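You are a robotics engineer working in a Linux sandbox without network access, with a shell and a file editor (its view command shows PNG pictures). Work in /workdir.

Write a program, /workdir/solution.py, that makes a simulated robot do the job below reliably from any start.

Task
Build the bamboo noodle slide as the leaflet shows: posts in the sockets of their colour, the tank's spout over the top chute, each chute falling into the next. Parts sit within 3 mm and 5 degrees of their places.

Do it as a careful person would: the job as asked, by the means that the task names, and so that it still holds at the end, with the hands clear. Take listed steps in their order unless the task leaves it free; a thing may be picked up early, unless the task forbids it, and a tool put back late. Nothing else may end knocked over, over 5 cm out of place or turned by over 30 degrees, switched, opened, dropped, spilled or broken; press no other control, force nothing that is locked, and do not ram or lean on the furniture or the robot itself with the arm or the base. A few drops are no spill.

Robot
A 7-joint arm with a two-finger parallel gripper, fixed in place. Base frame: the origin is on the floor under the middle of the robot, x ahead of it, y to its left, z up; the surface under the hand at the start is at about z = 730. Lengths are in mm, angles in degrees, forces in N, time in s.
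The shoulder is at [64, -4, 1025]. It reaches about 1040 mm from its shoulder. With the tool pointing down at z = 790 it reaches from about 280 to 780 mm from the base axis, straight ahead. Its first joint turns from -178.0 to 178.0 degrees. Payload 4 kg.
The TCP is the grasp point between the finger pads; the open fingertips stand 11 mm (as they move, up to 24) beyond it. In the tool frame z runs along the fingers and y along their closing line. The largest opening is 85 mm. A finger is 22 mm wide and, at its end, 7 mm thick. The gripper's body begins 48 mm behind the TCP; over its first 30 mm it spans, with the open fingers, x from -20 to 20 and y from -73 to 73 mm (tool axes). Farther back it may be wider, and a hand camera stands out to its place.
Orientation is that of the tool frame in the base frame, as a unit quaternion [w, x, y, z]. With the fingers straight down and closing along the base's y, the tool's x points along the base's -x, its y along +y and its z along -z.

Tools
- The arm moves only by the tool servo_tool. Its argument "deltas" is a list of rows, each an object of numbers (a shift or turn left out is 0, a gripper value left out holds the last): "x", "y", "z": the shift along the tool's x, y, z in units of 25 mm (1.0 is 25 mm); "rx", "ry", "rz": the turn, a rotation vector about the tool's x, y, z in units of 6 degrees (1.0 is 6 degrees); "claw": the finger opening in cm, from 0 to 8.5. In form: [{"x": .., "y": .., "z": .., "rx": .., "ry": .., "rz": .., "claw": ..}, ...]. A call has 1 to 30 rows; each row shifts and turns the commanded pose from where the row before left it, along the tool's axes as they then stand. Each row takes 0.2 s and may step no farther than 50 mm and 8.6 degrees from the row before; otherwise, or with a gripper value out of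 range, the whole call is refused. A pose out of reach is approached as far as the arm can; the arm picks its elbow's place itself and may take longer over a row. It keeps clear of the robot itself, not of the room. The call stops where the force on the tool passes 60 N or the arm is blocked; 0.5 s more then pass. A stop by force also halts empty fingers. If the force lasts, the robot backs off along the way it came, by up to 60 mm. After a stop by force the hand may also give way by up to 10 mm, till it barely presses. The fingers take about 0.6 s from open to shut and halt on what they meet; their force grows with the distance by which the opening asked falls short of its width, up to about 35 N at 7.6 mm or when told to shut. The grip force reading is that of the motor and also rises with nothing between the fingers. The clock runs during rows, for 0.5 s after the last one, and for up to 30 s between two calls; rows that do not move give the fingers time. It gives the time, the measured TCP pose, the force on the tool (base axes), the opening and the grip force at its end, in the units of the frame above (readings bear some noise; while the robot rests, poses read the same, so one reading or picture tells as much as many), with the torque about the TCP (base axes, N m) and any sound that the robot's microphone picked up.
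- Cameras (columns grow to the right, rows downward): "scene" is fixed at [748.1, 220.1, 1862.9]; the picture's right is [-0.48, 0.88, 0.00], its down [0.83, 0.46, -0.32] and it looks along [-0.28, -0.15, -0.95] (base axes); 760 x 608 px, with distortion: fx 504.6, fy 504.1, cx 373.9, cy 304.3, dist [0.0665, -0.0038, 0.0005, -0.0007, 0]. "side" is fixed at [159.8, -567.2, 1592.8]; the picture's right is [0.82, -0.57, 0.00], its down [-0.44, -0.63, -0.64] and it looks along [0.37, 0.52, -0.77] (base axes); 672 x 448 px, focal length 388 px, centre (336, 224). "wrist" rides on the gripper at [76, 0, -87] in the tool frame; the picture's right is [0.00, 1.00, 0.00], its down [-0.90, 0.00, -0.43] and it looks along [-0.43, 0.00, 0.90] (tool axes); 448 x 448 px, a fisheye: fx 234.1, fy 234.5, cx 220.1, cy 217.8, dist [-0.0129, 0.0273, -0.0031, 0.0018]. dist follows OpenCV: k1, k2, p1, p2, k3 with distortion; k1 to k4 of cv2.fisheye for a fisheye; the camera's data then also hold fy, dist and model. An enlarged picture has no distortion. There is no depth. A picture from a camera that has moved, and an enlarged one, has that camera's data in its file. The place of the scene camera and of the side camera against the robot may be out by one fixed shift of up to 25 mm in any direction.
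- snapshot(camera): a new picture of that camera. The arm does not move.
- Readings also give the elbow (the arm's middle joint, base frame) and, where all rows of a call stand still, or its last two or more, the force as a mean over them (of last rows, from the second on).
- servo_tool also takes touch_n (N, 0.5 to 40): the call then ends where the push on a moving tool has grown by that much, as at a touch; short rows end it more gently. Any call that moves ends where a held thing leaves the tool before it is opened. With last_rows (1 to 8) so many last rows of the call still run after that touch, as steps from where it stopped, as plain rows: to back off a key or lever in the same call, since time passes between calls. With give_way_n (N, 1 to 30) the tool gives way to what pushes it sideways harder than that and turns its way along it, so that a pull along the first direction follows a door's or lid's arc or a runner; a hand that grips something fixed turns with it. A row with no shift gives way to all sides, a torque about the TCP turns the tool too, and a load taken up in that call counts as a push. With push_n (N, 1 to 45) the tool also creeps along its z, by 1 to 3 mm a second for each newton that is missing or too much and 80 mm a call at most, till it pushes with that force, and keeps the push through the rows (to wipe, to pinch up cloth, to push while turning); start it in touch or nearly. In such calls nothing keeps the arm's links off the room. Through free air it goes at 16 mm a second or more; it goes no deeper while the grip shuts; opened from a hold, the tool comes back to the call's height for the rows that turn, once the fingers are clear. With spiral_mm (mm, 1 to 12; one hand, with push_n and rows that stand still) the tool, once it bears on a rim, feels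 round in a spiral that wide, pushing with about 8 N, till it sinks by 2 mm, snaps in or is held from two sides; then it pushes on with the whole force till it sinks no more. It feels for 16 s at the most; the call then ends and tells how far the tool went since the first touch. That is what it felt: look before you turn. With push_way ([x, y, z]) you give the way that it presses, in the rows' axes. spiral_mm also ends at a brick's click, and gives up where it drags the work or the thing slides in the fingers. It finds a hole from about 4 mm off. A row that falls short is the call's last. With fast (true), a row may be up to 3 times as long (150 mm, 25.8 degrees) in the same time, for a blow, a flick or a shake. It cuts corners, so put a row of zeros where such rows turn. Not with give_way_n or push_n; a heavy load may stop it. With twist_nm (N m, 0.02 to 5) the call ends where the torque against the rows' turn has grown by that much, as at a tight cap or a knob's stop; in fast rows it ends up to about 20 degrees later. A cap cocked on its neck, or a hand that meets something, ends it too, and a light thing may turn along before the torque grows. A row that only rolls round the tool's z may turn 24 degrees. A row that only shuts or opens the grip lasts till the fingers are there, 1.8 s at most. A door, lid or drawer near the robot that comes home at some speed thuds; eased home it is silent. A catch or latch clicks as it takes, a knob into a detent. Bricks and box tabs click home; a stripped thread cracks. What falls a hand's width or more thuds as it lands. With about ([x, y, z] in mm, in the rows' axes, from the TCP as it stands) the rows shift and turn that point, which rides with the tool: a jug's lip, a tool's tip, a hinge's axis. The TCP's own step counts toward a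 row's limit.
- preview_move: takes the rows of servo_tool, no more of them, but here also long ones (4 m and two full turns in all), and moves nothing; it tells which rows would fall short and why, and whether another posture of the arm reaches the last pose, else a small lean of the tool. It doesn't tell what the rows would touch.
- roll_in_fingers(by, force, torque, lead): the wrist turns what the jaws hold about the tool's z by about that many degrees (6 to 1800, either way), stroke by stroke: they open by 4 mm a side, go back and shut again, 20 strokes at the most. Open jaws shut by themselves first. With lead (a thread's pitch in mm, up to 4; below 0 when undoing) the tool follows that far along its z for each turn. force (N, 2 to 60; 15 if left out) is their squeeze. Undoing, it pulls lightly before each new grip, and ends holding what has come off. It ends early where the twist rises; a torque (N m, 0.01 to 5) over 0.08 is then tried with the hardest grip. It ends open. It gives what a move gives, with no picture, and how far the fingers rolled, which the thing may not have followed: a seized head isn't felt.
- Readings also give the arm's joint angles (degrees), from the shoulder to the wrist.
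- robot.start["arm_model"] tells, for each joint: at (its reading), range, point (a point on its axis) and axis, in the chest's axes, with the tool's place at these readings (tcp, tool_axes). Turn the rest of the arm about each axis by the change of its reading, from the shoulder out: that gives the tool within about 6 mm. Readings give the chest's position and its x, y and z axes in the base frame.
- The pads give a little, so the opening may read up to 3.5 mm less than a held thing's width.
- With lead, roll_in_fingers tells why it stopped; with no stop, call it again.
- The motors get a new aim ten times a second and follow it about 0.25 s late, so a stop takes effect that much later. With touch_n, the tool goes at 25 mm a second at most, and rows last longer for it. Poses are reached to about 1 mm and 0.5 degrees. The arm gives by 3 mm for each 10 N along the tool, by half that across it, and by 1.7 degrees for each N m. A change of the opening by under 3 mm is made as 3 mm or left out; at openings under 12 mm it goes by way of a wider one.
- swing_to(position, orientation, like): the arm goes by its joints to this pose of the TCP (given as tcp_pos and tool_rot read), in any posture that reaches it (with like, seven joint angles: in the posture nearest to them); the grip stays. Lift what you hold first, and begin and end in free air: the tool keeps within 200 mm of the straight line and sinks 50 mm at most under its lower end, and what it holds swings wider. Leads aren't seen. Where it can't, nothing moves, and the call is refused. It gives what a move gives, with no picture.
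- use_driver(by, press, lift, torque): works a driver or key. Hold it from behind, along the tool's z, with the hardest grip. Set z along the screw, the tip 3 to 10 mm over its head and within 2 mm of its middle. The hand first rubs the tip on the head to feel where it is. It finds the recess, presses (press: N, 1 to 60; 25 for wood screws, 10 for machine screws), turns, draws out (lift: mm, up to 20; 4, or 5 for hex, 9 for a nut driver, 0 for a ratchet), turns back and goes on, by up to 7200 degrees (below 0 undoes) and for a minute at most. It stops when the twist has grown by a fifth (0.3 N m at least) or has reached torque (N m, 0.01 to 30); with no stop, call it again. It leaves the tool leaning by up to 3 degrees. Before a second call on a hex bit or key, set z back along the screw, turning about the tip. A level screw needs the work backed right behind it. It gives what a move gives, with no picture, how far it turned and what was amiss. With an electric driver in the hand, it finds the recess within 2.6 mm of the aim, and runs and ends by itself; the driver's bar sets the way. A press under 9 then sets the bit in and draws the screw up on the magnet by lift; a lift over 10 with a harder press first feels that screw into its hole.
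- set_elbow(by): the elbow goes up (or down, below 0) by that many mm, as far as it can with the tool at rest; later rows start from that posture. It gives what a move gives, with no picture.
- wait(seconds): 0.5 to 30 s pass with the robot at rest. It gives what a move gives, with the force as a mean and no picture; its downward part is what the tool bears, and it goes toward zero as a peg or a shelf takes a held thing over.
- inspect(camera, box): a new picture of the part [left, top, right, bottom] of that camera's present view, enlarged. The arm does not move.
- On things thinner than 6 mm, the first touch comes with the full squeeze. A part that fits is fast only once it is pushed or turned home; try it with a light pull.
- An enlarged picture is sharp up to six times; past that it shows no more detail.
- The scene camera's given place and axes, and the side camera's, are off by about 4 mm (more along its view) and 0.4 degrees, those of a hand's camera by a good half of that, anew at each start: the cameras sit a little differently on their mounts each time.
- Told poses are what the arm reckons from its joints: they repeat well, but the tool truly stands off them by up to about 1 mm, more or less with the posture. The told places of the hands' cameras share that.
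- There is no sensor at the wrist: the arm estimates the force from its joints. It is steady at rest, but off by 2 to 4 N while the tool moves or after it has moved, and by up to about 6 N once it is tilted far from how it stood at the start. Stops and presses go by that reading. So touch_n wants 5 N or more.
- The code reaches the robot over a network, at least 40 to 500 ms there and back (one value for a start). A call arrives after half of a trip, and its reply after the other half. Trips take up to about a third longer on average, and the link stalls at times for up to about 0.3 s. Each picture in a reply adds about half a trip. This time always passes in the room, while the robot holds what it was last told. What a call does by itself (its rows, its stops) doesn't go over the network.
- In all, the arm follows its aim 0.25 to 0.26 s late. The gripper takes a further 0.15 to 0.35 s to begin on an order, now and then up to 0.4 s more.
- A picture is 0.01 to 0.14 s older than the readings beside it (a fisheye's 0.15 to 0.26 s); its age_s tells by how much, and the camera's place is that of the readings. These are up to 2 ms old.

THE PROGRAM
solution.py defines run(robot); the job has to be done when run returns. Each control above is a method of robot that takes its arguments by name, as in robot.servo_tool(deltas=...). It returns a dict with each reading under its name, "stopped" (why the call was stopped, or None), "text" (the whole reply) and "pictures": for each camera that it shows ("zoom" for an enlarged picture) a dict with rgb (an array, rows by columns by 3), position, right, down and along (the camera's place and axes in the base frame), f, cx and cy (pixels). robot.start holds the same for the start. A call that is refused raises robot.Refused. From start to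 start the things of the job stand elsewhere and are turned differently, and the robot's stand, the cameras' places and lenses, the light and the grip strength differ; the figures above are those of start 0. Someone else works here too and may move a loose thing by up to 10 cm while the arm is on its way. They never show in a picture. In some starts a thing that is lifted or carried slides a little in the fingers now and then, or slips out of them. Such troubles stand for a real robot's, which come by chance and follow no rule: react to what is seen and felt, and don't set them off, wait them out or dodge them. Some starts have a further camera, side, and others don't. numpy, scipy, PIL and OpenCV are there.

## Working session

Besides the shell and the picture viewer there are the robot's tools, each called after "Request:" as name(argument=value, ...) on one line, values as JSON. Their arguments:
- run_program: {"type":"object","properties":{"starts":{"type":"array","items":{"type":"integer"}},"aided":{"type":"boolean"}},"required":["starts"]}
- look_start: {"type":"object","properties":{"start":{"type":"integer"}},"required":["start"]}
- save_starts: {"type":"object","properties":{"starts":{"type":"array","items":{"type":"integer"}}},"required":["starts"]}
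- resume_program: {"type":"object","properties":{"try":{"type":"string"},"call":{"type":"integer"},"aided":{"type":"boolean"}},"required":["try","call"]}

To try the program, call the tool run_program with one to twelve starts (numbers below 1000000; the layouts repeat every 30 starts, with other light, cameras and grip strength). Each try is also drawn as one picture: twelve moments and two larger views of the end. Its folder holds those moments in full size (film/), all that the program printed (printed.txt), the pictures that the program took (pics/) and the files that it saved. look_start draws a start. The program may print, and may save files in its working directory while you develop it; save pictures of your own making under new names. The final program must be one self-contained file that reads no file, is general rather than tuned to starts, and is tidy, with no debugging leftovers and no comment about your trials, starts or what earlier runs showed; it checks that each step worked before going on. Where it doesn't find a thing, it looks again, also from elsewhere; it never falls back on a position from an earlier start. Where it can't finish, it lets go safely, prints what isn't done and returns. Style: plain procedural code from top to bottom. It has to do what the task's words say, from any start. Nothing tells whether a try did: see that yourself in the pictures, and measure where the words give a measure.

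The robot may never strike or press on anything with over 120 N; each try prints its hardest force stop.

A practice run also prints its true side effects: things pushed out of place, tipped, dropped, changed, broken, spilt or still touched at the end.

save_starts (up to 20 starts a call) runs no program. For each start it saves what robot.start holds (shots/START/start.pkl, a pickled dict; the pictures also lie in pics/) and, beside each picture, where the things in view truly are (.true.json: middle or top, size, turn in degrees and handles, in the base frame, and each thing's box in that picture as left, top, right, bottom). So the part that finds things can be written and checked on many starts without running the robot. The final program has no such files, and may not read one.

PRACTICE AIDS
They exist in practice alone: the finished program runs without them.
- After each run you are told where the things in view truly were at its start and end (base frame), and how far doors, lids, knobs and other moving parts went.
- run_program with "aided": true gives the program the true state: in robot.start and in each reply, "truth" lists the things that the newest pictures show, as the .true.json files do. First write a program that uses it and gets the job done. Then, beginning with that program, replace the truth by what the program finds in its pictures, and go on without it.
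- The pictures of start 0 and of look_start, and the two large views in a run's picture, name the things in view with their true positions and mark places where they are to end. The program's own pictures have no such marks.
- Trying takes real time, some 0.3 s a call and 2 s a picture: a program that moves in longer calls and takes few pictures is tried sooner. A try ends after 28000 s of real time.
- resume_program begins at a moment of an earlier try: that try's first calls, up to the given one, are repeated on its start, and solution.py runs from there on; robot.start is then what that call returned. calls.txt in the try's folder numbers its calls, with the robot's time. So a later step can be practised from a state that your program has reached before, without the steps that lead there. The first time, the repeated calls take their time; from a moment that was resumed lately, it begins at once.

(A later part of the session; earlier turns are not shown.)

```bash
cd /workdir; ls; ls src; wc -l src/*; cat mk.sh; cat src/a_head.py src/b_models.py
```

```text
base.py
lg.py
m2.py
m3.py
m4.py
m5.py
m6.py
m7.py
meas.py
mk.sh
mont.py
off.py
pics
runs
shots
solution.py
src
start0
t_fit.py
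t_flag.py
t_kin.py
t_leaf.py
t_leaf2.py
t_mos.py
t_plan.py
t_search.py
t_w.py
a_head.py
b_models.py
c_arm.py
d_vision.py
dev_hooks.py
dev_survey.py
e_search.py
f_plan.py
g_look.py
h_task.py
   64 src/a_head.py
  159 src/b_models.py
  108 src/c_arm.py
  148 src/d_vision.py
   74 src/dev_hooks.py
   21 src/dev_survey.py
  113 src/e_search.py
  245 src/f_plan.py
  129 src/g_look.py
  265 src/h_task.py
 1326 total
#!/bin/bash
cd /workdir
python - "$@" <<'P'
import glob,sys
s=''.join(open(f).read() for f in sorted(glob.glob('src/[a-z]_*.py')))
s=s.rstrip('\n')+'\n'
for f in sys.argv[1:]: s+=open(f'src/dev_{f}.py').read()
open('solution.py','w').write(s)
compile(s,'solution.py','exec')
P
"""Build the bamboo noodle slide.

Every part has a coloured surface model. The models are fitted to edges in the hand camera's
pictures, on the table, in the fingers and in place; they also serve to plan clear grasps and paths.
Lengths are in mm, angles in degrees, and poses are 4 x 4 matrices in the base frame.
"""
from functools import lru_cache
from itertools import product
from types import SimpleNamespace

import cv2
import numpy as np
from numpy.linalg import inv, norm
from scipy.spatial import ConvexHull, cKDTree
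from scipy.spatial.transform import Rotation

TABLE = 730.0


# ---------------------------------------------------------------- poses

def shift(x=0.0, y=0.0, z=0.0):
    pose = np.eye(4)
    pose[:3, 3] = x, y, z
    return pose


def turn(axis, degrees):
    i, j = {"x": (1, 2), "y": (2, 0), "z": (0, 1)}[axis]
    cos, sin = np.cos(np.radians(degrees)), np.sin(np.radians(degrees))
    pose = np.eye(4)
    pose[i, i], pose[i, j], pose[j, i], pose[j, j] = cos, -sin, sin, cos
    return pose


def from_vector(vector):
    """The pose of a shift and a rotation vector."""
    pose = shift(*vector[:3])
    pose[:3, :3] = cv2.Rodrigues(np.radians(np.asarray(vector[3:], float)))[0]
    return pose


def to_vector(pose):
    return np.r_[pose[:3, 3], Rotation.from_matrix(pose[:3, :3]).as_rotvec(degrees=True)]


def apply(pose, points):
    return points @ pose[:3, :3].T + pose[:3, 3]


def apart(first, second):
    """The distance and the angle between two poses."""
    vector = to_vector(inv(first) @ second)
    return norm(vector[:3]), norm(vector[3:])


def unit(vectors):
    return vectors / (norm(vectors, axis=-1, keepdims=True) + 1e-9)


def angle(sine, cosine):
    return np.degrees(np.arctan2(sine, cosine))


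# ---------------------------------------------------------------- models of the parts and the hand

COLOURS = {
    "table": (110, 80, 68), "wood": (238, 198, 132), "pale": (245, 220, 155), "green": (112, 142, 58),
    "red": (205, 70, 58), "yellow": (235, 178, 48), "blue": (72, 95, 170), "white": (232, 222, 202),
    "black": (52, 44, 42), "orange": (220, 155, 80), "lining": (190, 165, 105), "china": (190, 180, 165),
    "wicker": (150, 100, 35), "staves": (205, 155, 95),
}
# The posts by their colour: the height of the shoulder under the peg, and the sockets on the board.
POSTS = {"red": (45, [(102, -80), (2, -80)]), "yellow": (95, [(125, 75), (125, -25)]),
         "blue": (145, [(-35, 98), (65, 98)]), "white": (200, [(-127, 98)])}
CUP_RINGS, TUB_RING, FLAG_SOCKET = [(-45, 25), (40, 12)], (-79, -75), (-130, 15)
BOARD_TOP, PEG = 20, 12
CHUTE_RIM = shift(z=45.6) @ turn("y", 6)


def lathe(profile, pose=np.eye(4), sectors=28, arc=360):
    """Faces turned from (radius, height, colour up to the next point), listed up the outside."""
    around = np.radians(np.linspace(0, arc, sectors + 1))
    rings = [apply(pose, np.c_[r * np.cos(around), r * np.sin(around), np.full(sectors + 1, z)])
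             for r, z, *_ in profile]
    return [(np.array([low[k], low[k + 1], high[k + 1], high[k]]), point[2])
            for point, low, high in zip(profile, rings, rings[1:]) for k in range(sectors)]


def block(low, high, colour, pose=np.eye(4)):
    corners = apply(pose, np.array([[x, y, z] for x in (low[0], high[0]) for y in (low[1], high[1])
                                    for z in (low[2], high[2])], float))
    sides = [0, 1, 3, 2], [4, 6, 7, 5], [0, 4, 5, 1], [2, 3, 7, 6], [0, 2, 6, 4], [1, 5, 7, 3]
    return [(corners[side], colour) for side in sides]


def rod(radius, length, colour, pose):
    return lathe([(0, 0, colour), (radius, 0, colour), (radius, length, colour), (0, length)], pose, 16)


def board_faces():
    faces = block((-165, -135, 0), (165, 135, BOARD_TOP), "wood")
    for colour, (_, sockets) in POSTS.items():
        wall = [(20.2, 0, colour), (20.2, 17.5, colour), (16.9, 17.5, colour), (15.4, 16, colour), (15.4, 0)]
        for socket in sockets:
            faces += lathe(wall, shift(*socket, BOARD_TOP))
    for ring, radius in zip([*CUP_RINGS, TUB_RING], (25.7, 25.7, 52.6)):
        bead = [(radius + out, z, "black") for out, z in ((2.3, 0), (2.3, 3.3), (1, 4.7), (-1, 4.7), (-2.3, 3.3), (-2.3, 0))]
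        faces += lathe(bead, shift(*ring, BOARD_TOP), 36)
    return faces + lathe([(12, 0, "black"), (12, 24, "black"), (6.5, 24, "black"), (6.5, 0)], shift(*FLAG_SOCKET, BOARD_TOP))


def post_faces(colour):
    shoulder = POSTS[colour][0]
    profile = [(0, 0, "green"), (15, 0, "green"), (15, 21, colour), (15, 35, "green")]
    for node in range(75, shoulder - 10, 75):
        profile += [(15, node - 1.2, "pale"), (16, node, "pale"), (15, node + 1.2, "green")]
    return lathe(profile + [(15, shoulder, "green"), (10, shoulder, "pale"), (10, shoulder + PEG - 1.2, "pale"),
                            (8.8, shoulder + PEG, "pale"), (0, shoulder + PEG)])


def chute_faces():
    """The open end lies toward +x, and the feet stand on z = 0."""
    along = CHUTE_RIM @ turn("y", 90) @ turn("z", -90)
    pipe = [(19, -100, "pale"), (23, -100, "green"), (23, 0, "green"), (23, 100, "pale"), (19, 100, "lining"),
            (19, 0, "lining"), (19, -100)]
    end_wall = [(0, -99, "pale"), (19, -99, "pale"), (19, -95, "lining"), (0, -95)]
    faces = lathe(pipe, along, 14, 180) + lathe(end_wall, along, 14, 180)
    for low, high in ((-100, 19), (100, 23)), ((-100, -23), (100, -19)), ((-99, -19), (-95, 19)):
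        faces += block((*low, -0.1), (*high, 0), "pale", CHUTE_RIM)[-1:]
    for x, height in (-50, 32), (50, 22):
        faces += lathe([(0, 0, "lining"), (17, 0, "lining"), (17, height)], shift(x), 20)
    return faces


def faces_of(kind):
    """The faces of a kind of thing, upright, with the middle of its underside at the origin."""
    if kind in POSTS:
        return post_faces(kind)
    if kind == "board":
        return board_faces()
    if kind == "chute":
        return chute_faces()
    if kind == "cup":
        return lathe([(0, 0, "blue"), (22.3, 0, "blue"), (28, 48, "blue"), (25, 48, "china"), (20, 5, "china"), (0, 5)])
    if kind == "tub":
        return lathe([(0, 0, "staves"), (49.3, 0, "staves"), (49.3, 42, "wood"), (45.4, 42, "staves"),
                      (45.4, 5, "staves"), (0, 5)], sectors=36)
    if kind == "sieve":
        return lathe([(0, 0, "orange"), (30, 0, "orange"), (44, 28, "orange"), (52, 28, "orange"), (52, 32, "orange"),
                      (42, 32, "wicker"), (28, 2.5, "wicker"), (0, 2.5)], sectors=36)
    if kind == "tank":
        return lathe([(0, 0, "green"), (26.7, 0, "green"), (26.7, 14.8, "pale"), (27.4, 16, "pale"), (26.7, 17.2, "green"),
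                      (26.7, 60, "green"), (23, 60, "lining"), (23, 20, "lining"), (0, 20)]
                     ) + rod(5, 36, "pale", shift(25, 0, 27) @ turn("y", 93))
    if kind == "lid":
        return lathe([(0, 0, "wood"), (22.4, 0, "wood"), (22.4, 6, "wood"), (28, 6, "wood"), (28, 12, "wood"),
                      (8.8, 12, "black"), (8.8, 28, "black"), (0, 28)])
    if kind == "flag":
        return rod(6, 160, "pale", np.eye(4)) + block((5, -0.5, 55), (39, 0.5, 152), "red")
    sheet = block((0, -210, 0), (1, 210, 312), "white", turn("y", 28.5))
    return sheet + block((2, -210, 0), (185, 210, 1), "china")  # the leaflet, leaning back over its foot


def features(rgb):
    """Brightness and two hues on a log scale, so that steps in them don't depend on the light."""
    mix = np.array([[0.2, 0.2, 0.2], [1, -1, 0], [0.4, 0.4, -0.8]], np.float32)
    return np.log(np.asarray(rgb, np.float32) + 12) @ mix.T


def surface(faces):
    quads = np.array([quad for quad, _ in faces])
    normals = unit(np.cross(quads[:, 2] - quads[:, 0], quads[:, 3] - quads[:, 1]))
    return SimpleNamespace(quads=quads, normals=normals, colours=np.array([COLOURS[name] for _, name in faces], float))


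@lru_cache(None)
def model(kind):
    """A surface with points along its edges, for the pictures, and points all over it, for clearance."""
    shape = surface(faces_of(kind))
    edges, cloud = {}, []
    for face, quad in enumerate(shape.quads):
        for ends in zip(quad.round(3), np.roll(quad, -1, 0).round(3)):
            edges.setdefault(tuple(sorted(map(tuple, ends))), []).append(face)
        a, b, c, d = quad
        across = np.linspace(0, 1, 2 + int(max(norm(b - a), norm(c - d)) / 9))[:, None, None]
        up = np.linspace(0, 1, 2 + int(norm(d - a) / 9))[:, None]
        cloud.append(((a + across * (b - a)) * (1 - up) + (d + across * (c - d)) * up).reshape(-1, 3))
    samples = []
    for ends, (first, *others) in edges.items():
        start, run = np.array(ends[0]), np.subtract(ends[1], ends[0])
        second = others[0] if others else first
        crisp = (not others or shape.normals[first] @ shape.normals[second] < 0.85
                 or (shape.colours[first] != shape.colours[second]).any())
        count = int(np.ceil(norm(run) / 6))
        samples += [(start + run * (k + 0.5) / count, unit(run), (first, second), crisp) for k in range(count)]
    shape.points, shape.tangents, shape.sides, shape.crisp = map(np.array, zip(*samples))
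    cloud = np.vstack(cloud)
    shape.cloud = cloud[np.unique((cloud / 3).round(), axis=0, return_index=True)[1]]
    shape.tree = cKDTree(shape.cloud)
    shape.low, shape.high = cloud.min(0), cloud.max(0)
    shape.middle, shape.radius = (shape.low + shape.high) / 2, norm(shape.high - shape.low) / 2
    return shape


def fingertip(gap):
    """How far the fingertips stand beyond the TCP."""
    return np.sqrt(57.5 ** 2 - (gap / 2 - 5.5) ** 2) - 33


def hand_boxes(gap):
    """The low and high corners of boxes round the hand, in the tool frame; the fingers come first."""
    side, tip = gap / 2, fingertip(gap)
    finger = [((-11, side, tip - 38), (11, side + 7.5, tip)), ((-11, side + 7, tip - 38), (11, side + 13, tip - 6)),
              ((-14, side, tip - 45), (14, side + 20, tip - 30)), ((-19.5, side, tip - 62), (19.5, side + 31, tip - 42))]
    finger += [((x0, -y1, z0), (x1, -y0, z1)) for (x0, y0, z0), (x1, y1, z1) in finger]
    links = 63 + gap / 8.5
    return np.array(finger + [
        ((-19.5, -links, -95), (19.5, links, -48)), ((-32, -43, -110), (32, 43, -78)),
        ((-40, -28, -310), (40, 28, -95)), ((-28, -40, -310), (28, 40, -95)), ((-55, -18, -122), (-30, 18, -85)),
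        ((30, -17, -125), (102, 17, -76)), ((30, -46, -170), (82, 46, -138))])
```

```bash
cd /workdir; cat src/c_arm.py src/d_vision.py
```

```text
# ---------------------------------------------------------------- the arm

SHOULDER = np.array([60.0, 0.0, 1024.8])
UPPER_ARM, FOREARM, HAND = 420.7, 314.3, 309.4
# Joints 1, 2 and 4 to 7; joint 3 stays at zero, with the elbow up.
JOINT_LOW = np.array([-120, -60, 14, -150, 12, -170])
JOINT_HIGH = np.array([120, 110, 141, 150, 113, 170])
DOWN = turn("y", 180)
CAMERA = shift(76, 0, -87) @ turn("y", -25.47) @ turn("z", 90)


def tool_at(joints):
    j1, j2, j4, j5, j6, j7 = joints
    return (shift(*SHOULDER) @ turn("z", j1) @ turn("y", j2) @ shift(z=UPPER_ARM) @ turn("y", j4)
            @ shift(z=FOREARM) @ turn("z", -j5) @ turn("y", j6) @ turn("z", 180 - j7) @ shift(z=HAND))


def joints_at(tool):
    """The joint angles for a tool pose, with the arm stretched where it is out of reach."""
    wrist = tool[:3, 3] - HAND * tool[:3, 2] - SHOULDER
    bend = np.arccos(np.clip((wrist @ wrist - UPPER_ARM ** 2 - FOREARM ** 2) / (2 * UPPER_ARM * FOREARM), -1, 1))
    j1, j4 = angle(wrist[1], wrist[0]), np.degrees(bend)
    j2 = angle(norm(wrist[:2]), wrist[2]) - angle(FOREARM * np.sin(bend), UPPER_ARM + FOREARM * np.cos(bend))
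    rest = (turn("z", j1) @ turn("y", j2 + j4)).T[:3, :3] @ tool[:3, :3]
    return np.array([j1, j2, j4, angle(-rest[1, 2], rest[0, 2]), angle(norm(rest[:2, 2]), rest[2, 2]),
                     angle(rest[2, 1], rest[2, 0])])


def joint_room(tool):
    """Degrees left to the nearest joint limit; below zero where the pose can't be had."""
    joints = joints_at(tool)
    return min((joints - JOINT_LOW).min(), (JOINT_HIGH - joints).min())


def note(cell, reply):
    """Keep the readings of a reply."""
    w, x, y, z = reply["tool_rot"]
    cell.tool = shift(*reply["tcp_pos"])
    cell.tool[:3, :3] = Rotation.from_quat([x, y, z, w]).as_matrix()
    cell.gap = reply["finger_gap"]
    cell.force = np.array(reply["force"], float)
    cell.elbow_turn = reply["joint angles"][2]
    return reply


def pause(cell, seconds=0.5):
    """Let the arm come to rest, and go on from where it stands."""
    note(cell, cell.robot.wait(seconds=seconds))
    cell.aim = cell.tool


def set_gap(cell, gap):
    note(cell, cell.robot.servo_tool(deltas=[{"claw": float(np.clip(gap, 0, 85)) / 10}]))


def straight(start, end):
    """A leg of a path: the tool pose as a function of the share done."""
    vector = to_vector(inv(start) @ end)
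    return lambda share: start @ from_vector(share * vector)


def by_joints(start, end):
    first, last = joints_at(start), joints_at(end)
    return lambda share: tool_at(first + share * (last - first))


def steps(leg, step):
    """Poses along a leg, at most a step apart, with half steps at the ends."""
    shares = np.linspace(0, 1, 13)
    poses = [leg(share) for share in shares]
    spans = [apart(a, b) for a, b in zip(poses, poses[1:])]
    done = np.cumsum([0] + [max(length / step, degrees / 7.5, 1e-6) for length, degrees in spans])
    marks = np.cumsum([0.5] + [1] * int(done[-1]) + [0.5])
    return [leg(share) for share in np.interp(marks / marks[-1] * done[-1], done, shares)]


def follow(cell, poses, **options):
    """Send the tool through the poses. Tells whether it got to the last without a stop."""
    for first in range(0, len(poses), 30):
        rows = []
        for pose in poses[first:first + 30]:
            row = to_vector(inv(cell.aim) @ pose) / [25, 25, 25, 6, 6, 6]
            rows.append(dict(zip(("x", "y", "z", "rx", "ry", "rz"), row.tolist())))
            cell.aim = pose
        if note(cell, cell.robot.servo_tool(deltas=rows, **options))["stopped"]:
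            cell.aim = cell.tool
            return False
    return True


def move(cell, pose, step=40, **options):
    return follow(cell, steps(straight(cell.aim, pose), step), **options)


def swing(cell, pose):
    """Go to a pose by the joints, which also brings the elbow upright."""
    x, y, z, w = Rotation.from_matrix(pose[:3, :3]).as_quat().tolist()
    like = np.insert(joints_at(pose), 2, 0).tolist()
    note(cell, cell.robot.swing_to(position=pose[:3, 3].tolist(), orientation=[w, x, y, z], like=like))
    cell.aim = pose


def looking_down(azimuth, radius, height):
    """The tool pose that holds the camera at this place round the shoulder, looking straight down."""
    camera = shift(*SHOULDER[:2], TABLE + height) @ turn("z", azimuth) @ shift(radius) @ turn("x", 180) @ turn("z", 90)
    return camera @ inv(CAMERA)


# ---------------------------------------------------------------- fitting the models to pictures

ON_TABLE = np.array([20, 20, 0.01, 0.001, 0.001, 20])  # how freely a thing at rest may shift and turn
STEP = 1.5  # px to either side of an edge at which its colours are read


def thing(kind, pose):
    return SimpleNamespace(kind=kind, pose=pose, step=None, score=0.0, edges=0)


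def middle(part):
    return apply(part.pose, model(part.kind).middle)


def as_view(picture, tool, gap):
    told = shift(*picture["position"])
    left, _, right = np.linalg.svd(np.c_[picture["right"], picture["down"], picture["along"]])
    told[:3, :3] = left @ right
    fingers = [face for low, high in hand_boxes(gap)[:9] for face in block(low - 2, high + 2, "black", tool)]
    return SimpleNamespace(image=features(cv2.GaussianBlur(picture["rgb"].astype(np.float32), (0, 0), 0.6)),
                           told=told, f=picture["f"], centre=np.array([picture["cx"], picture["cy"]]) - 0.5,
                           fingers=surface(fingers))


def project(view, local):
    return local[..., :2] / np.maximum(local[..., 2:], 1) * view.f + view.centre


def in_picture(view, pixels, margin=0):
    return ((pixels > margin) & (pixels < np.array(view.image.shape[1::-1]) - 1 - margin)).all(-1)


def sample(image, pixels):
    return cv2.remap(image, pixels.astype(np.float32), None, cv2.INTER_LINEAR, borderMode=cv2.BORDER_REPLICATE)


def cast(view, eye, shapes, pixels):
    """What the pixels should show, given (surface, pose) pairs: depth, colour and the pair's number."""
    low, high = pixels.min(0), pixels.max(0)
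    found = []
    for number, (shape, pose) in enumerate(shapes):
        local = inv(eye) @ pose
        quads, normals = apply(local, shape.quads), shape.normals @ local[:3, :3].T
        offsets, flat = (quads[:, 0] * normals).sum(1), project(view, quads)
        keep = (offsets < 0) & (quads[..., 2].min(1) > 5) & (flat.min(1) < high).all(1) & (flat.max(1) > low).all(1)
        light = 0.7 + 0.3 * shape.normals[keep] @ pose[2, :3]
        found.append((flat[keep], normals[keep], offsets[keep], shape.colours[keep] * light[:, None],
                      np.full(keep.sum(), number)))
    flat, normals, offsets, colours, numbers = map(np.concatenate, zip(*found))
    (left, top), (right, bottom), (u, v) = flat.min(1).T, flat.max(1).T, pixels.T[..., None]
    ray, face = np.nonzero((u >= left) & (u <= right) & (v >= top) & (v <= bottom))
    corners = flat[face] - pixels[ray, None]
    after = np.roll(corners, -1, 1)
    inside = (corners[..., 0] * after[..., 1] - corners[..., 1] * after[..., 0] < 1e-6).all(1)
    ray, face = ray[inside], face[inside]
    reach = offsets[face] / (((pixels[ray] - view.centre) / view.f * normals[face, :2]).sum(1) + normals[face, 2])
    order = np.argsort(-reach)
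    ray, face = ray[order], face[order]
    depth, colour, number = np.full(len(pixels), 1e4), np.tile(COLOURS["table"], (len(pixels), 1)), np.full(len(pixels), -1)
    depth[ray], colour[ray], number[ray] = reach[order], colours[face], numbers[face]
    return depth, colour, number


def outline(cell, part, view):
    """The part's edges that the view should show: points, normals in the picture and colour steps."""
    shape, eye = model(part.kind), view.told @ cell.mount
    local = inv(eye) @ part.pose
    points, normals = apply(local, shape.points), shape.normals @ local[:3, :3].T
    facing = (normals[shape.sides] * points[:, None]).sum(2) < 0
    keep = facing.any(1) & (shape.crisp | ~facing.all(1)) & (points[:, 2] > 20) & in_picture(view, project(view, points), 4)
    if keep.sum() < 4:
        return None
    points, pixels = points[keep], project(view, points[keep])
    run = unit(project(view, points + 0.1 * shape.tangents[keep] @ local[:3, :3].T) - pixels)
    across = np.c_[run[:, 1], -run[:, 0]]
    shapes, way = [(view.fingers, np.eye(4)), (shape, part.pose)], unit(middle(part) - eye[:3, 3])
    for other in cell.things:
        offset = middle(other) - eye[:3, 3]
        if other is not part and norm(np.cross(offset, way)) < model(other.kind).radius + 1.5 * shape.radius:
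            shapes.append((model(other.kind), other.pose))
    depth, colour, number = cast(view, eye, shapes, np.vstack([pixels + STEP * across, pixels - STEP * across, pixels]))
    depth, colour, number = depth.reshape(3, -1), features(colour).reshape(3, -1, 3), number.reshape(3, -1)
    change = colour[0] - colour[1]
    keep = (depth[2] > points[:, 2] - 2) & (number != 0).all(0) & (number[:2] == 1).any(0) & (norm(change, axis=1) > 0.1)
    if keep.sum() < 4:
        return None
    return SimpleNamespace(points=apply(eye, points[keep]), pixels=pixels[keep], across=across[keep], change=change[keep])


def match(view, edges, reach):
    """Look across each edge for its colour step: how many px off it lies, and how like it is."""
    offsets = np.arange(-np.ceil(reach) - STEP - 0.5, np.ceil(reach) + STEP + 0.6, 0.5)
    colours = sample(view.image, edges.pixels[:, None] + offsets[:, None] * edges.across[:, None])
    lag = int(4 * STEP)
    change, offsets = colours[:, lag:] - colours[:, :-lag], offsets[:-lag] + STEP
    size = norm(edges.change, axis=1)[:, None]
    response = (change * edges.change[:, None]).sum(2) / size
    likeness = np.clip(response / (0.4 * size + 0.04), 0, 1) * np.clip(2.5 * response / (norm(change, axis=2) + 1e-6) - 1, 0, 1)
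    before, here, after = response[:, :-2], response[:, 1:-1], response[:, 2:]
    likeness = likeness[:, 1:-1] * (here >= before) * (here > after)
    peak = offsets[1:-1] + 0.25 * np.clip((before - after) / np.minimum(before - 2 * here + after, -1e-6), -1, 1)
    best = np.arange(len(size)), np.argmax(likeness * (1 + here / size).clip(1, 2) * np.exp(-0.5 * (peak / reach) ** 2), 1)
    return peak[best], likeness[best]


def sensitivity(view, eye, points, across, frame):
    """How many px each edge point moves across its edge for shifts and turns in the frame."""
    local = apply(inv(eye), points)
    slope = np.c_[across, -(across * local[:, :2]).sum(1) / local[:, 2]] * view.f / local[:, 2:]
    slope = slope @ eye[:3, :3].T @ frame[:3, :3]
    return np.c_[slope, np.radians(np.cross(apply(inv(frame), points), slope))]


def fit(cell, part, views, spread=ON_TABLE, frame=None, doubt=6.0, mount_spread=np.full(6, 1e-4)):
    """Move the part's model onto its edges in the views, from up to about doubt mm off.

    The spreads say how freely the part, in the frame, and the camera on its mount may shift and
    turn. The part's score becomes the share of its edges that are found where they should be.
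    """
    if frame is None:
        frame = shift(*middle(part))
    stiffness, total = 1 / np.r_[spread, mount_spread] ** 2, np.zeros(12)
    for narrowing in (1, 0.6, 0.3, 0.1, 0):
        seen = []
        for view in views:
            edges, eye = outline(cell, part, view), view.told @ cell.mount
            if edges:
                scale = view.f / norm(edges.points - eye[:3, 3], axis=1).mean()
                reach = np.hypot(1.5, 0.5 * scale) + narrowing * doubt * scale
                slopes = [sensitivity(view, eye, edges.points, edges.across, axes) for axes in (frame, eye)]
                seen.append((*match(view, edges, reach), np.c_[slopes[0], -slopes[1]], np.full(len(edges.points), reach)))
        if not seen:
            part.score = part.edges = 0
            return 0
        offsets, likeness, slopes, reach = map(np.concatenate, zip(*seen))
        change = np.zeros(12)
        for softness in (0.8, 0.6, 0.4, 0.3, 0.3, 0.3):
            weights = likeness / (1 + ((offsets - slopes @ change) / (softness * reach)) ** 2) / reach ** 2
            change = np.linalg.solve(slopes.T * weights @ slopes + np.diag(stiffness),
                                     slopes.T * weights @ offsets - stiffness * total)
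        total += change
        part.pose = frame @ from_vector(change[:6]) @ inv(frame) @ part.pose
        cell.mount = cell.mount @ from_vector(change[6:])
    part.edges = len(offsets)
    part.score = (likeness * np.exp(-0.5 * ((offsets - slopes @ change) / (0.87 * reach)) ** 2)).sum() / (part.edges + 10)
    return part.score
```

```bash
cd /workdir; cat src/e_search.py src/f_plan.py
```

```text
# ---------------------------------------------------------------- finding things on the table

GRID = 3.0
FOUND = 0.4  # the least score of a thing that is there
CORNER, FAR_CORNER = np.array([150.0, -800.0]), np.array([1050.0, 850.0])
ROUND = (*POSTS, "cup", "tub", "sieve", "lid")


def resting(kind, pose):
    """The pose, lowered or raised onto the table."""
    return shift(z=TABLE - apply(pose, model(kind).cloud)[:, 2].min()) @ pose


def rests(kind, fallen):
    """The ways in which a kind of thing may lie on the table."""
    if kind == "flag":
        return [turn("x", 90) @ turn("z", -8), turn("x", -90) @ turn("z", 8)]
    return [np.eye(4)]


def mosaic(cell, views, height):
    """The views laid together on a level plane, on which things of that height come out sharp."""
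    x, y = np.meshgrid(*[np.arange(low, high, GRID, np.float32) for low, high in zip(CORNER, FAR_CORNER)])
    points = np.dstack([x, y, np.full_like(x, TABLE + height)])
    total, weights = features(COLOURS["table"]), 1
    for view in views:
        to_eye = inv(view.told @ cell.mount).astype(np.float32)
        free = np.pad(np.ones(np.array(view.image.shape[:2]) - 2, np.uint8), 1)
        for quad in project(view, apply(to_eye, view.fingers.quads)):
            cv2.fillConvexPoly(free, quad.astype(np.int32), 0)
        pixels = project(view, apply(to_eye, points))
        weight = sample(cv2.distanceTransform(free, cv2.DIST_L2, 3), pixels)[..., None] ** 2
        total, weights = total + weight * sample(view.image, pixels), weights + weight
    return total / weights


def top_view(kind, pose):
    """A picture of the thing from above, its outline with a rim of table, and the height that shows most."""
    shape, half = model(kind), int(model(kind).radius / GRID) + 3
    view = SimpleNamespace(f=4000 / GRID, centre=np.zeros(2))
    eye = shift(z=TABLE + 4000) @ turn("x", 180)
    u, v = np.meshgrid(*[np.arange(-half, half + 1.0)] * 2)
    depth, colour, number = cast(view, eye, [(shape, pose)], np.c_[u.ravel(), -v.ravel()])
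    picture = cv2.GaussianBlur(features(colour).reshape(*u.shape, 3), (0, 0), 0.7)
    mask = cv2.dilate((number == 0).reshape(u.shape).astype(np.float32), np.ones((5, 5)))
    return picture, mask, 4000 - np.percentile(depth[number == 0], 30)


def agreement(ground, picture, mask, yaw):
    """For each place on the ground, how well the picture fits there when turned by the yaw."""
    spin = cv2.getRotationMatrix2D((len(mask) // 2,) * 2, -float(yaw), 1)
    pattern, weight = cv2.warpAffine(picture, spin, mask.shape), cv2.warpAffine(mask, spin, mask.shape)
    weight /= weight.sum()
    pattern -= np.tensordot(weight, pattern)
    shared = sum(cv2.filter2D(ground[..., k], -1, pattern[..., k] * weight) for k in range(3))
    variety = cv2.filter2D((ground ** 2).sum(2), -1, weight) - (cv2.filter2D(ground, -1, weight) ** 2).sum(2)
    return 2 * shared / (np.tensordot(weight, pattern ** 2).sum() + variety)


def guesses(cell, kind, rest, views, count):
    """Things of a kind at the free places where its top view fits the views best."""
    pose = resting(kind, shift(*-apply(rest, model(kind).middle)) @ rest)
    picture, mask, height = top_view(kind, pose)
    ground = mosaic(cell, views, 0 if kind == "leaflet" else height)
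    yaws, flips = np.arange(0, 360, 15 if len(mask) < 50 else 7.5), (0, 180)
    if kind == "leaflet":
        yaws, flips = np.arange(-45, 46, 3), (0,)  # it faces the robot, and only its front edge lies on the table
        mask[:, np.argmax(mask.any(0)) + 7:] = 0
        mask = cv2.dilate(mask, np.ones((13, 7)))
    elif kind in ROUND and abs(rest[2, 2]) > 0.99:
        yaws = flips = (0,)
    scores = [agreement(ground, picture, mask, yaw) for yaw in yaws]
    if kind in POSTS and rest[2, 2] > 0.99:  # under its top, a post is green at every height
        picture, mask, _ = top_view(kind, resting(kind, DOWN))
        scores[0] += np.mean([agreement(mosaic(cell, views, z), picture, mask, 0)
                              for z in np.linspace(5, POSTS[kind][0] - 20, 4)], 0) * height / 80
    best, which = np.max(scores, 0), np.argmax(scores, 0)
    rows, columns = np.nonzero(best == cv2.dilate(best, np.ones((11, 11))))
    options = []
    for k in np.argsort(-best[rows, columns]):
        place = shift(*CORNER + GRID * np.array([columns[k], rows[k]])) @ turn("z", yaws[which[rows[k], columns[k]]])
        if not crowded(cell, thing(kind, place @ pose)):
            options += [thing(kind, place @ turn("z", flip) @ pose) for flip in flips]
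        if len(options) >= count * len(flips):
            break
    return options


def crowded(cell, part):
    """Whether much of the part would lie on the surface of a thing that is known already."""
    points = apply(part.pose, model(part.kind).cloud[::5])
    points = points[points[:, 2] > points[:, 2].min() + 8]
    return any((model(other.kind).tree.query(apply(inv(other.pose), points), distance_upper_bound=6)[0] < 6).mean() > 0.15
               for other in cell.things)


def search(cell, kinds, views, spare=3, fallen=False):
    """Add the things of these kinds that the views show to the cell. Gives the kinds not found."""
    options = [option for kind in dict.fromkeys(kinds) for rest in rests(kind, fallen)
               for option in guesses(cell, kind, rest, views, kinds.count(kind) + spare)]
    missing = list(kinds)
    for least in (0.6, 0.5, FOUND):  # the plain ones first, since they may hide some of the others
        for option in options:
            fit(cell, option, views, doubt=6 + model(option.kind).radius / 12)
        options.sort(key=lambda option: -option.score * option.edges / (option.edges + model(option.kind).radius))
        for option in options:
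            if option.kind in missing and option.score > least and not crowded(cell, option):
                cell.things.append(option)
                missing.remove(option.kind)
        options = [option for option in options if option.kind in missing and option.score > 0.2 and not crowded(cell, option)]
    return missing


# ---------------------------------------------------------------- planning grasps and paths

APPROACH = 60  # the hand comes to a grasp, and leaves it, this far along its fingers
SPARE = 13  # the fingers open this much wider than the thing
LIFT = 35
EASY, HARD, DETOUR = 5, 12, 3  # costs of jobs
# How deep each kind goes into, or over, what takes it.
DEPTH = {"cup": 5, "tub": 5, "sieve": 28, "chute": PEG, "tank": PEG, "lid": 6, "flag": 24, **dict.fromkeys(POSTS, 17.5)}


@lru_cache(None)
def grasps(kind):
    """The ways to hold a kind of thing, best first: a cost, the tool's pose on the thing and the width."""
    options = []

    def add(point, width, spins=(0,), rolls=(0,), pitches=(0, 12, -12, 24, -24, 36, -36, 48, -48), cost=0.0, on_tool=(0, 0, 0)):
        for spin, roll, pitch in product(spins, rolls, pitches):
            pose = shift(*point) @ turn("z", spin) @ turn("x", roll) @ turn("y", pitch) @ DOWN @ inv(shift(*on_tool))
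            options.append(SimpleNamespace(cost=cost + abs(pitch + 3) / 8 + abs(roll) / 3, pose=pose, width=width))

    if kind in POSTS:
        add((0, 0, max(POSTS[kind][0] - 12, 44)), 30)
    elif kind == "cup":
        add((0, 0, 36), 54)
    elif kind == "tub":
        add((0, 47.5, 42), 5, (0, 180), pitches=(0, 12, -12, 24, -24))
    elif kind == "sieve":  # only by the flange: a deeper pinch tips it
        add((0, 46, 26), 11, (0, 180), pitches=(0,), on_tool=(0, 0, fingertip(11)))
    elif kind == "chute":
        for x in (0, -25, 25):
            add(apply(CHUTE_RIM, np.array([x, 0, 0])), 46, (0, 180), (0, 10, -10, 20, -20, 30, -30),
                cost=abs(x) / 12, on_tool=(0, 0, -3))
    elif kind == "tank":
        add((0, 0, 46), 54, [spin + side for spin in (0, 15, -15, 30, -30, 45, -45) for side in (0, 180)])
    elif kind == "lid":
        for pitch in (0, 12, -12, 24, -24, 36, -36):
            add((0, 0, 14.5 + abs(pitch) / 4), 17.5, pitches=(pitch,), on_tool=(0, 0, fingertip(17.5) - abs(pitch) / 12))
    elif kind == "flag":  # by a corner of the pads, between the socket and the cloth, square to the table when it lies
        for spin, pitch in product((82, -82), (-35, -40, -45, -50, -55, -60, -75, -90)):
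            point = apply(turn("z", spin), np.array([4.5, 0, 45]))
            add(point, 12, (spin,), pitches=(pitch,), cost=pitch / 8, on_tool=(-11, 0, fingertip(12)))
    elif kind == "flag tip":
        for pitch in (0, 6, -6, 12, -12):
            add((0, 0, 153 + abs(pitch) / 5), 12, range(0, 360, 15), pitches=(pitch,), on_tool=(0, 0, fingertip(12)))
    return sorted(options, key=lambda option: option.cost)


def obstacles(cell, without=None):
    return np.vstack([apply(part.pose, model(part.kind).cloud) for part in cell.things if part is not without])


def box_distance(points, pose, boxes):
    """How near the points and the table come to boxes that ride on the pose; 40 mm at the most."""
    local = apply(inv(pose), points)
    local = local[((local > boxes[:, 0].min(0) - 40) & (local < boxes[:, 1].max(0) + 40)).all(1), None]
    outside = np.maximum(boxes[:, 0] - local, local - boxes[:, 1])
    distances = norm(outside.clip(0), axis=2) + outside.max(2).clip(None, 0)
    return min(distances.min(initial=40), pose[2, 3] + (boxes * pose[2, :3]).min(1).sum(1).min() - TABLE + 4)


def clearance(points, tool, gap, sweep=0):
    """How near the points come to the hand, swept back along its fingers, and to the forearm."""
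    boxes = hand_boxes(gap)
    boxes[:, 0, 2] -= sweep
    j1, j2 = joints_at(tool)[:2]
    elbow = (shift(*SHOULDER) @ turn("z", j1) @ turn("y", j2) @ shift(z=UPPER_ARM))[:3, 3]
    wrist = tool[:3, 3] - HAND * tool[:3, 2]
    high = points[points[:, 2] > min(wrist[2], elbow[2]) - 100] - wrist
    off_forearm = high - (high @ unit(elbow - wrist)).clip(0, FOREARM)[:, None] * unit(elbow - wrist)
    return min(box_distance(points, tool, boxes), norm(off_forearm, axis=1).min(initial=100) - 55)


def best_stand(points, part_pose, grasp, yaws, rise):
    """The best tool pose for a grasp on a thing that may be taken as turned by any of the yaws, with its cost."""
    options = []
    for yaw, cost in yaws.items():
        tool = part_pose @ turn("z", yaw) @ grasp.pose
        room = min(joint_room(pose) for pose in (tool, shift(z=rise) @ tool, tool @ shift(z=-APPROACH)))
        if room > 0:
            options.append((cost + max(0, 12 - room) / 3 + abs(joints_at(tool)[5]) / 150, yaw, tool))
    best = np.inf, None
    for cost, _, tool in sorted(options, key=lambda option: option[:2]):
        if cost < best[0]:
            gap = grasp.width + SPARE
            clear = min(clearance(points, tool, gap, APPROACH), clearance(points, shift(z=rise) @ tool, grasp.width))
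            if clear > 1.5 and cost + max(0, 30 / clear - 2) < best[0]:
                best = cost + max(0, 30 / clear - 2), tool
    return best


def yaws_for(kind, pose):
    """The turns about its own axis with which a part may be handled, and what each costs."""
    yaws = range(-180, 180, 15)
    if kind == "flag" and pose[2, 2] > 0.9:  # it can be turned once it stands in its socket
        return {yaw: abs(yaw) / 90 for yaw in yaws}
    return dict.fromkeys(yaws if kind in ROUND else (0,), 0)


def covered(points, kind, pose):
    """Whether something is in the way of lifting a part from this pose."""
    return any(model(kind).tree.query(apply(inv(shift(z=DEPTH[kind] + rise) @ pose), points), distance_upper_bound=2)[0].min() < 2
               for rise in (10, 25, 40))


def plan(cell, part, goal):
    """The best grasp that serves both to take the part and to set it at the goal; its cost is endless if there is none."""
    points, rise = obstacles(cell, part), DEPTH[part.kind] + LIFT
    best = SimpleNamespace(cost=np.inf)
    if covered(points, part.kind, part.pose) or covered(points, part.kind, goal):
        return best
    for grasp in grasps(part.kind):
        if grasp.cost >= best.cost:
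            break
        cost, take = best_stand(points, part.pose, grasp, yaws_for(part.kind, part.pose) if part.kind in ROUND else {0: 0}, LIFT)
        if grasp.cost + cost < best.cost:
            cost += grasp.cost + best_stand(points, goal, grasp, yaws_for(part.kind, goal), rise)[0]
            if cost < best.cost:
                best = SimpleNamespace(cost=cost, part=part, grasp=grasp, take=take, goal=goal)
    return best


def free_places(cell, part, rest):
    """Poses in which the part could lie on the table among the others, those easiest to reach first."""
    shape, others = model(part.kind), cKDTree(obstacles(cell, part)[:, :2])
    lying = resting(part.kind, shift(*-apply(rest, shape.middle)) @ rest)
    yaws = (0,) if part.kind in ROUND and rest[2, 2] > 0.9 else range(0, 360, 30)
    places = []
    for x, y, yaw in product(range(300, 750, 60), range(-540, 650, 60), yaws):
        pose = shift(x, y) @ turn("z", yaw) @ lying
        outline_xy = apply(pose, shape.cloud[::10])[:, :2]
        room = others.query(outline_xy)[0].min()
        if room > 45 and (outline_xy @ cell.table[:, :2].T + cell.table[:, 2]).max() < 0:
            places.append((abs(np.hypot(x - SHOULDER[0], y) - 520) - min(room, 130), pose))
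    return [pose for _, pose in sorted(places, key=lambda place: place[0])]


def plan_aside(cell, part, goal=None):
    """The best job that moves the part to a free place, from which the goal, if any, is to be had."""
    start, best = part.pose, SimpleNamespace(cost=np.inf)
    rest = max(rests(part.kind, True), key=lambda rest: rest[2, :3] @ start[2, :3])
    for count, pose in enumerate(free_places(cell, part, rest)[:150]):
        part.pose = pose
        later = 0 if goal is None else plan(cell, part, goal).cost
        part.pose = start
        if later < best.cost:
            job = plan(cell, part, pose)
            job.cost += later
            best = min(best, job, key=lambda option: option.cost)
        if best.cost < EASY + count / 4:
            break
    return best


def plan_step(cell, kind, goal):
    """The next job toward a goal: straight there if that is easy, else by way of the table or past a neighbour."""
    loose = [part for part in cell.things if part.step is None and part.kind in DEPTH]
    parts = [part for part in loose if part.kind == kind]
    if not parts:
        raise RuntimeError(f"no {kind} is to be seen")
    best = min((plan(cell, part, goal) for part in parts), key=lambda job: job.cost)
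    for part, other in product(parts, loose):
        if best.cost > HARD and other is not part and norm(middle(other) - middle(part)) < 200:
            cell.things = [each for each in cell.things if each is not other]
            later = plan(cell, part, goal).cost + DETOUR
            cell.things.append(other)
            if later < best.cost:
                job = plan_aside(cell, other)
                job.cost += later
                best = min(best, job, key=lambda option: option.cost)
    for part in parts:
        if best.cost > HARD + DETOUR:
            job = plan_aside(cell, part, goal)
            job.cost += DETOUR
            best = min(best, job, key=lambda option: option.cost)
    if best.cost == np.inf:
        raise RuntimeError(f"the {kind} can't be brought to its place")
    return best


def plan_twist(cell, flag, degrees):
    """A grasp on the standing flag's tip with which it can be turned by as much of the angle as possible."""
    points = obstacles(cell, flag)
    for stroke in sorted({np.clip(degrees, -most, most) for most in (90, 70, 50, 30)}, key=abs, reverse=True):
        for grasp in grasps("flag tip"):
            poses = [flag.pose @ turn("z", share * stroke) @ grasp.pose for share in np.linspace(0, 1, 7)]
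            if (min(map(joint_room, poses)) > 8 and abs(joints_at(poses[0])[5] - joints_at(poses[-1])[5]) < 150
                    and all(clearance(points, pose, grasp.width + SPARE, APPROACH) > 6 for pose in poses)):
                return grasp, stroke
    raise RuntimeError("the flag can't be turned")


def leg_clearance(cell, points, leg):
    """The least clearance of the hand and its load along a leg; below zero where the arm can't follow."""
    least = 40
    for tool in [leg(0)] + steps(leg, 25):
        least = min(least, clearance(points, tool, cell.gap) if joint_room(tool) > -3 else -50)
        if cell.held:
            shape = model(cell.held.kind)
            to_box = box_distance(points, tool @ cell.grip, np.array([[shape.low, shape.high]]))
            if to_box < 15:
                to_box = max(to_box, shape.tree.query(apply(inv(tool @ cell.grip), points), distance_upper_bound=20)[0].min() - 5)
            least = min(least, to_box)
        if least < -5:
            break
    return least


def raised(tool, height):
    """The pose at another height, drawn toward the shoulder as far as reach demands."""
    inward = unit(np.r_[SHOULDER[:2] - (tool[:2, 3] - HAND * tool[:2, 2]), 0])
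    poses = [shift(*inward * pull) @ shift(z=height - tool[2, 3]) @ tool for pull in range(0, 200, 10)]
    return next((pose for pose in poses if joint_room(pose) > 0), poses[0])


def way_up(cell, points, tool, height):
    """Poses from the tool's pose up to a height, with a step aside first where that is clearer, and whether they are clear."""
    wanted, best = min(12, leg_clearance(cell, points, straight(tool, tool)) - 1), (-np.inf, None)
    for x, y in [(0, 0)] + [(30 * np.cos(a), 30 * np.sin(a)) for a in np.radians(np.arange(0, 360, 45))]:
        poses = [tool, shift(x, y) @ tool, raised(shift(x, y) @ tool, height)]
        clear = min(leg_clearance(cell, points, straight(a, b)) for a, b in zip(poses, poses[1:]))
        best = max(best, (clear, poses), key=lambda option: option[0])
        if clear >= wanted:
            break
    return best[1], best[0] >= min(wanted, 2)


def route(cell, goal):
    """The lowest clear way to a pose: the poses up, and the poses down after a swing across."""
    points, best = obstacles(cell, cell.held), (0, None, None)
    tops = [apply(part.pose, model(part.kind).cloud)[:, 2].max() for part in cell.things
            if part.step is None and part.kind != "leaflet" and part is not cell.held]
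    drop = -apply(goal @ cell.grip, model(cell.held.kind).cloud)[:, 2].min() + goal[2, 3] if cell.held else 0
    for height in np.arange(max(cell.aim[2, 3], goal[2, 3], max(tops) + max(drop, 40) + 20), 1290, 35):
        across = leg_clearance(cell, points, by_joints(raised(cell.aim, height), raised(goal, height)))
        if across > best[0]:
            (up, clear_up), (down, clear_down) = (way_up(cell, points, pose, height) for pose in (cell.aim, goal))
            if clear_up and clear_down:
                best = across, up, down[::-1]
        if best[0] >= 25:
            break
    if best[0] == 0:
        raise RuntimeError("there is no clear way for the arm")
    return best[1:]
```

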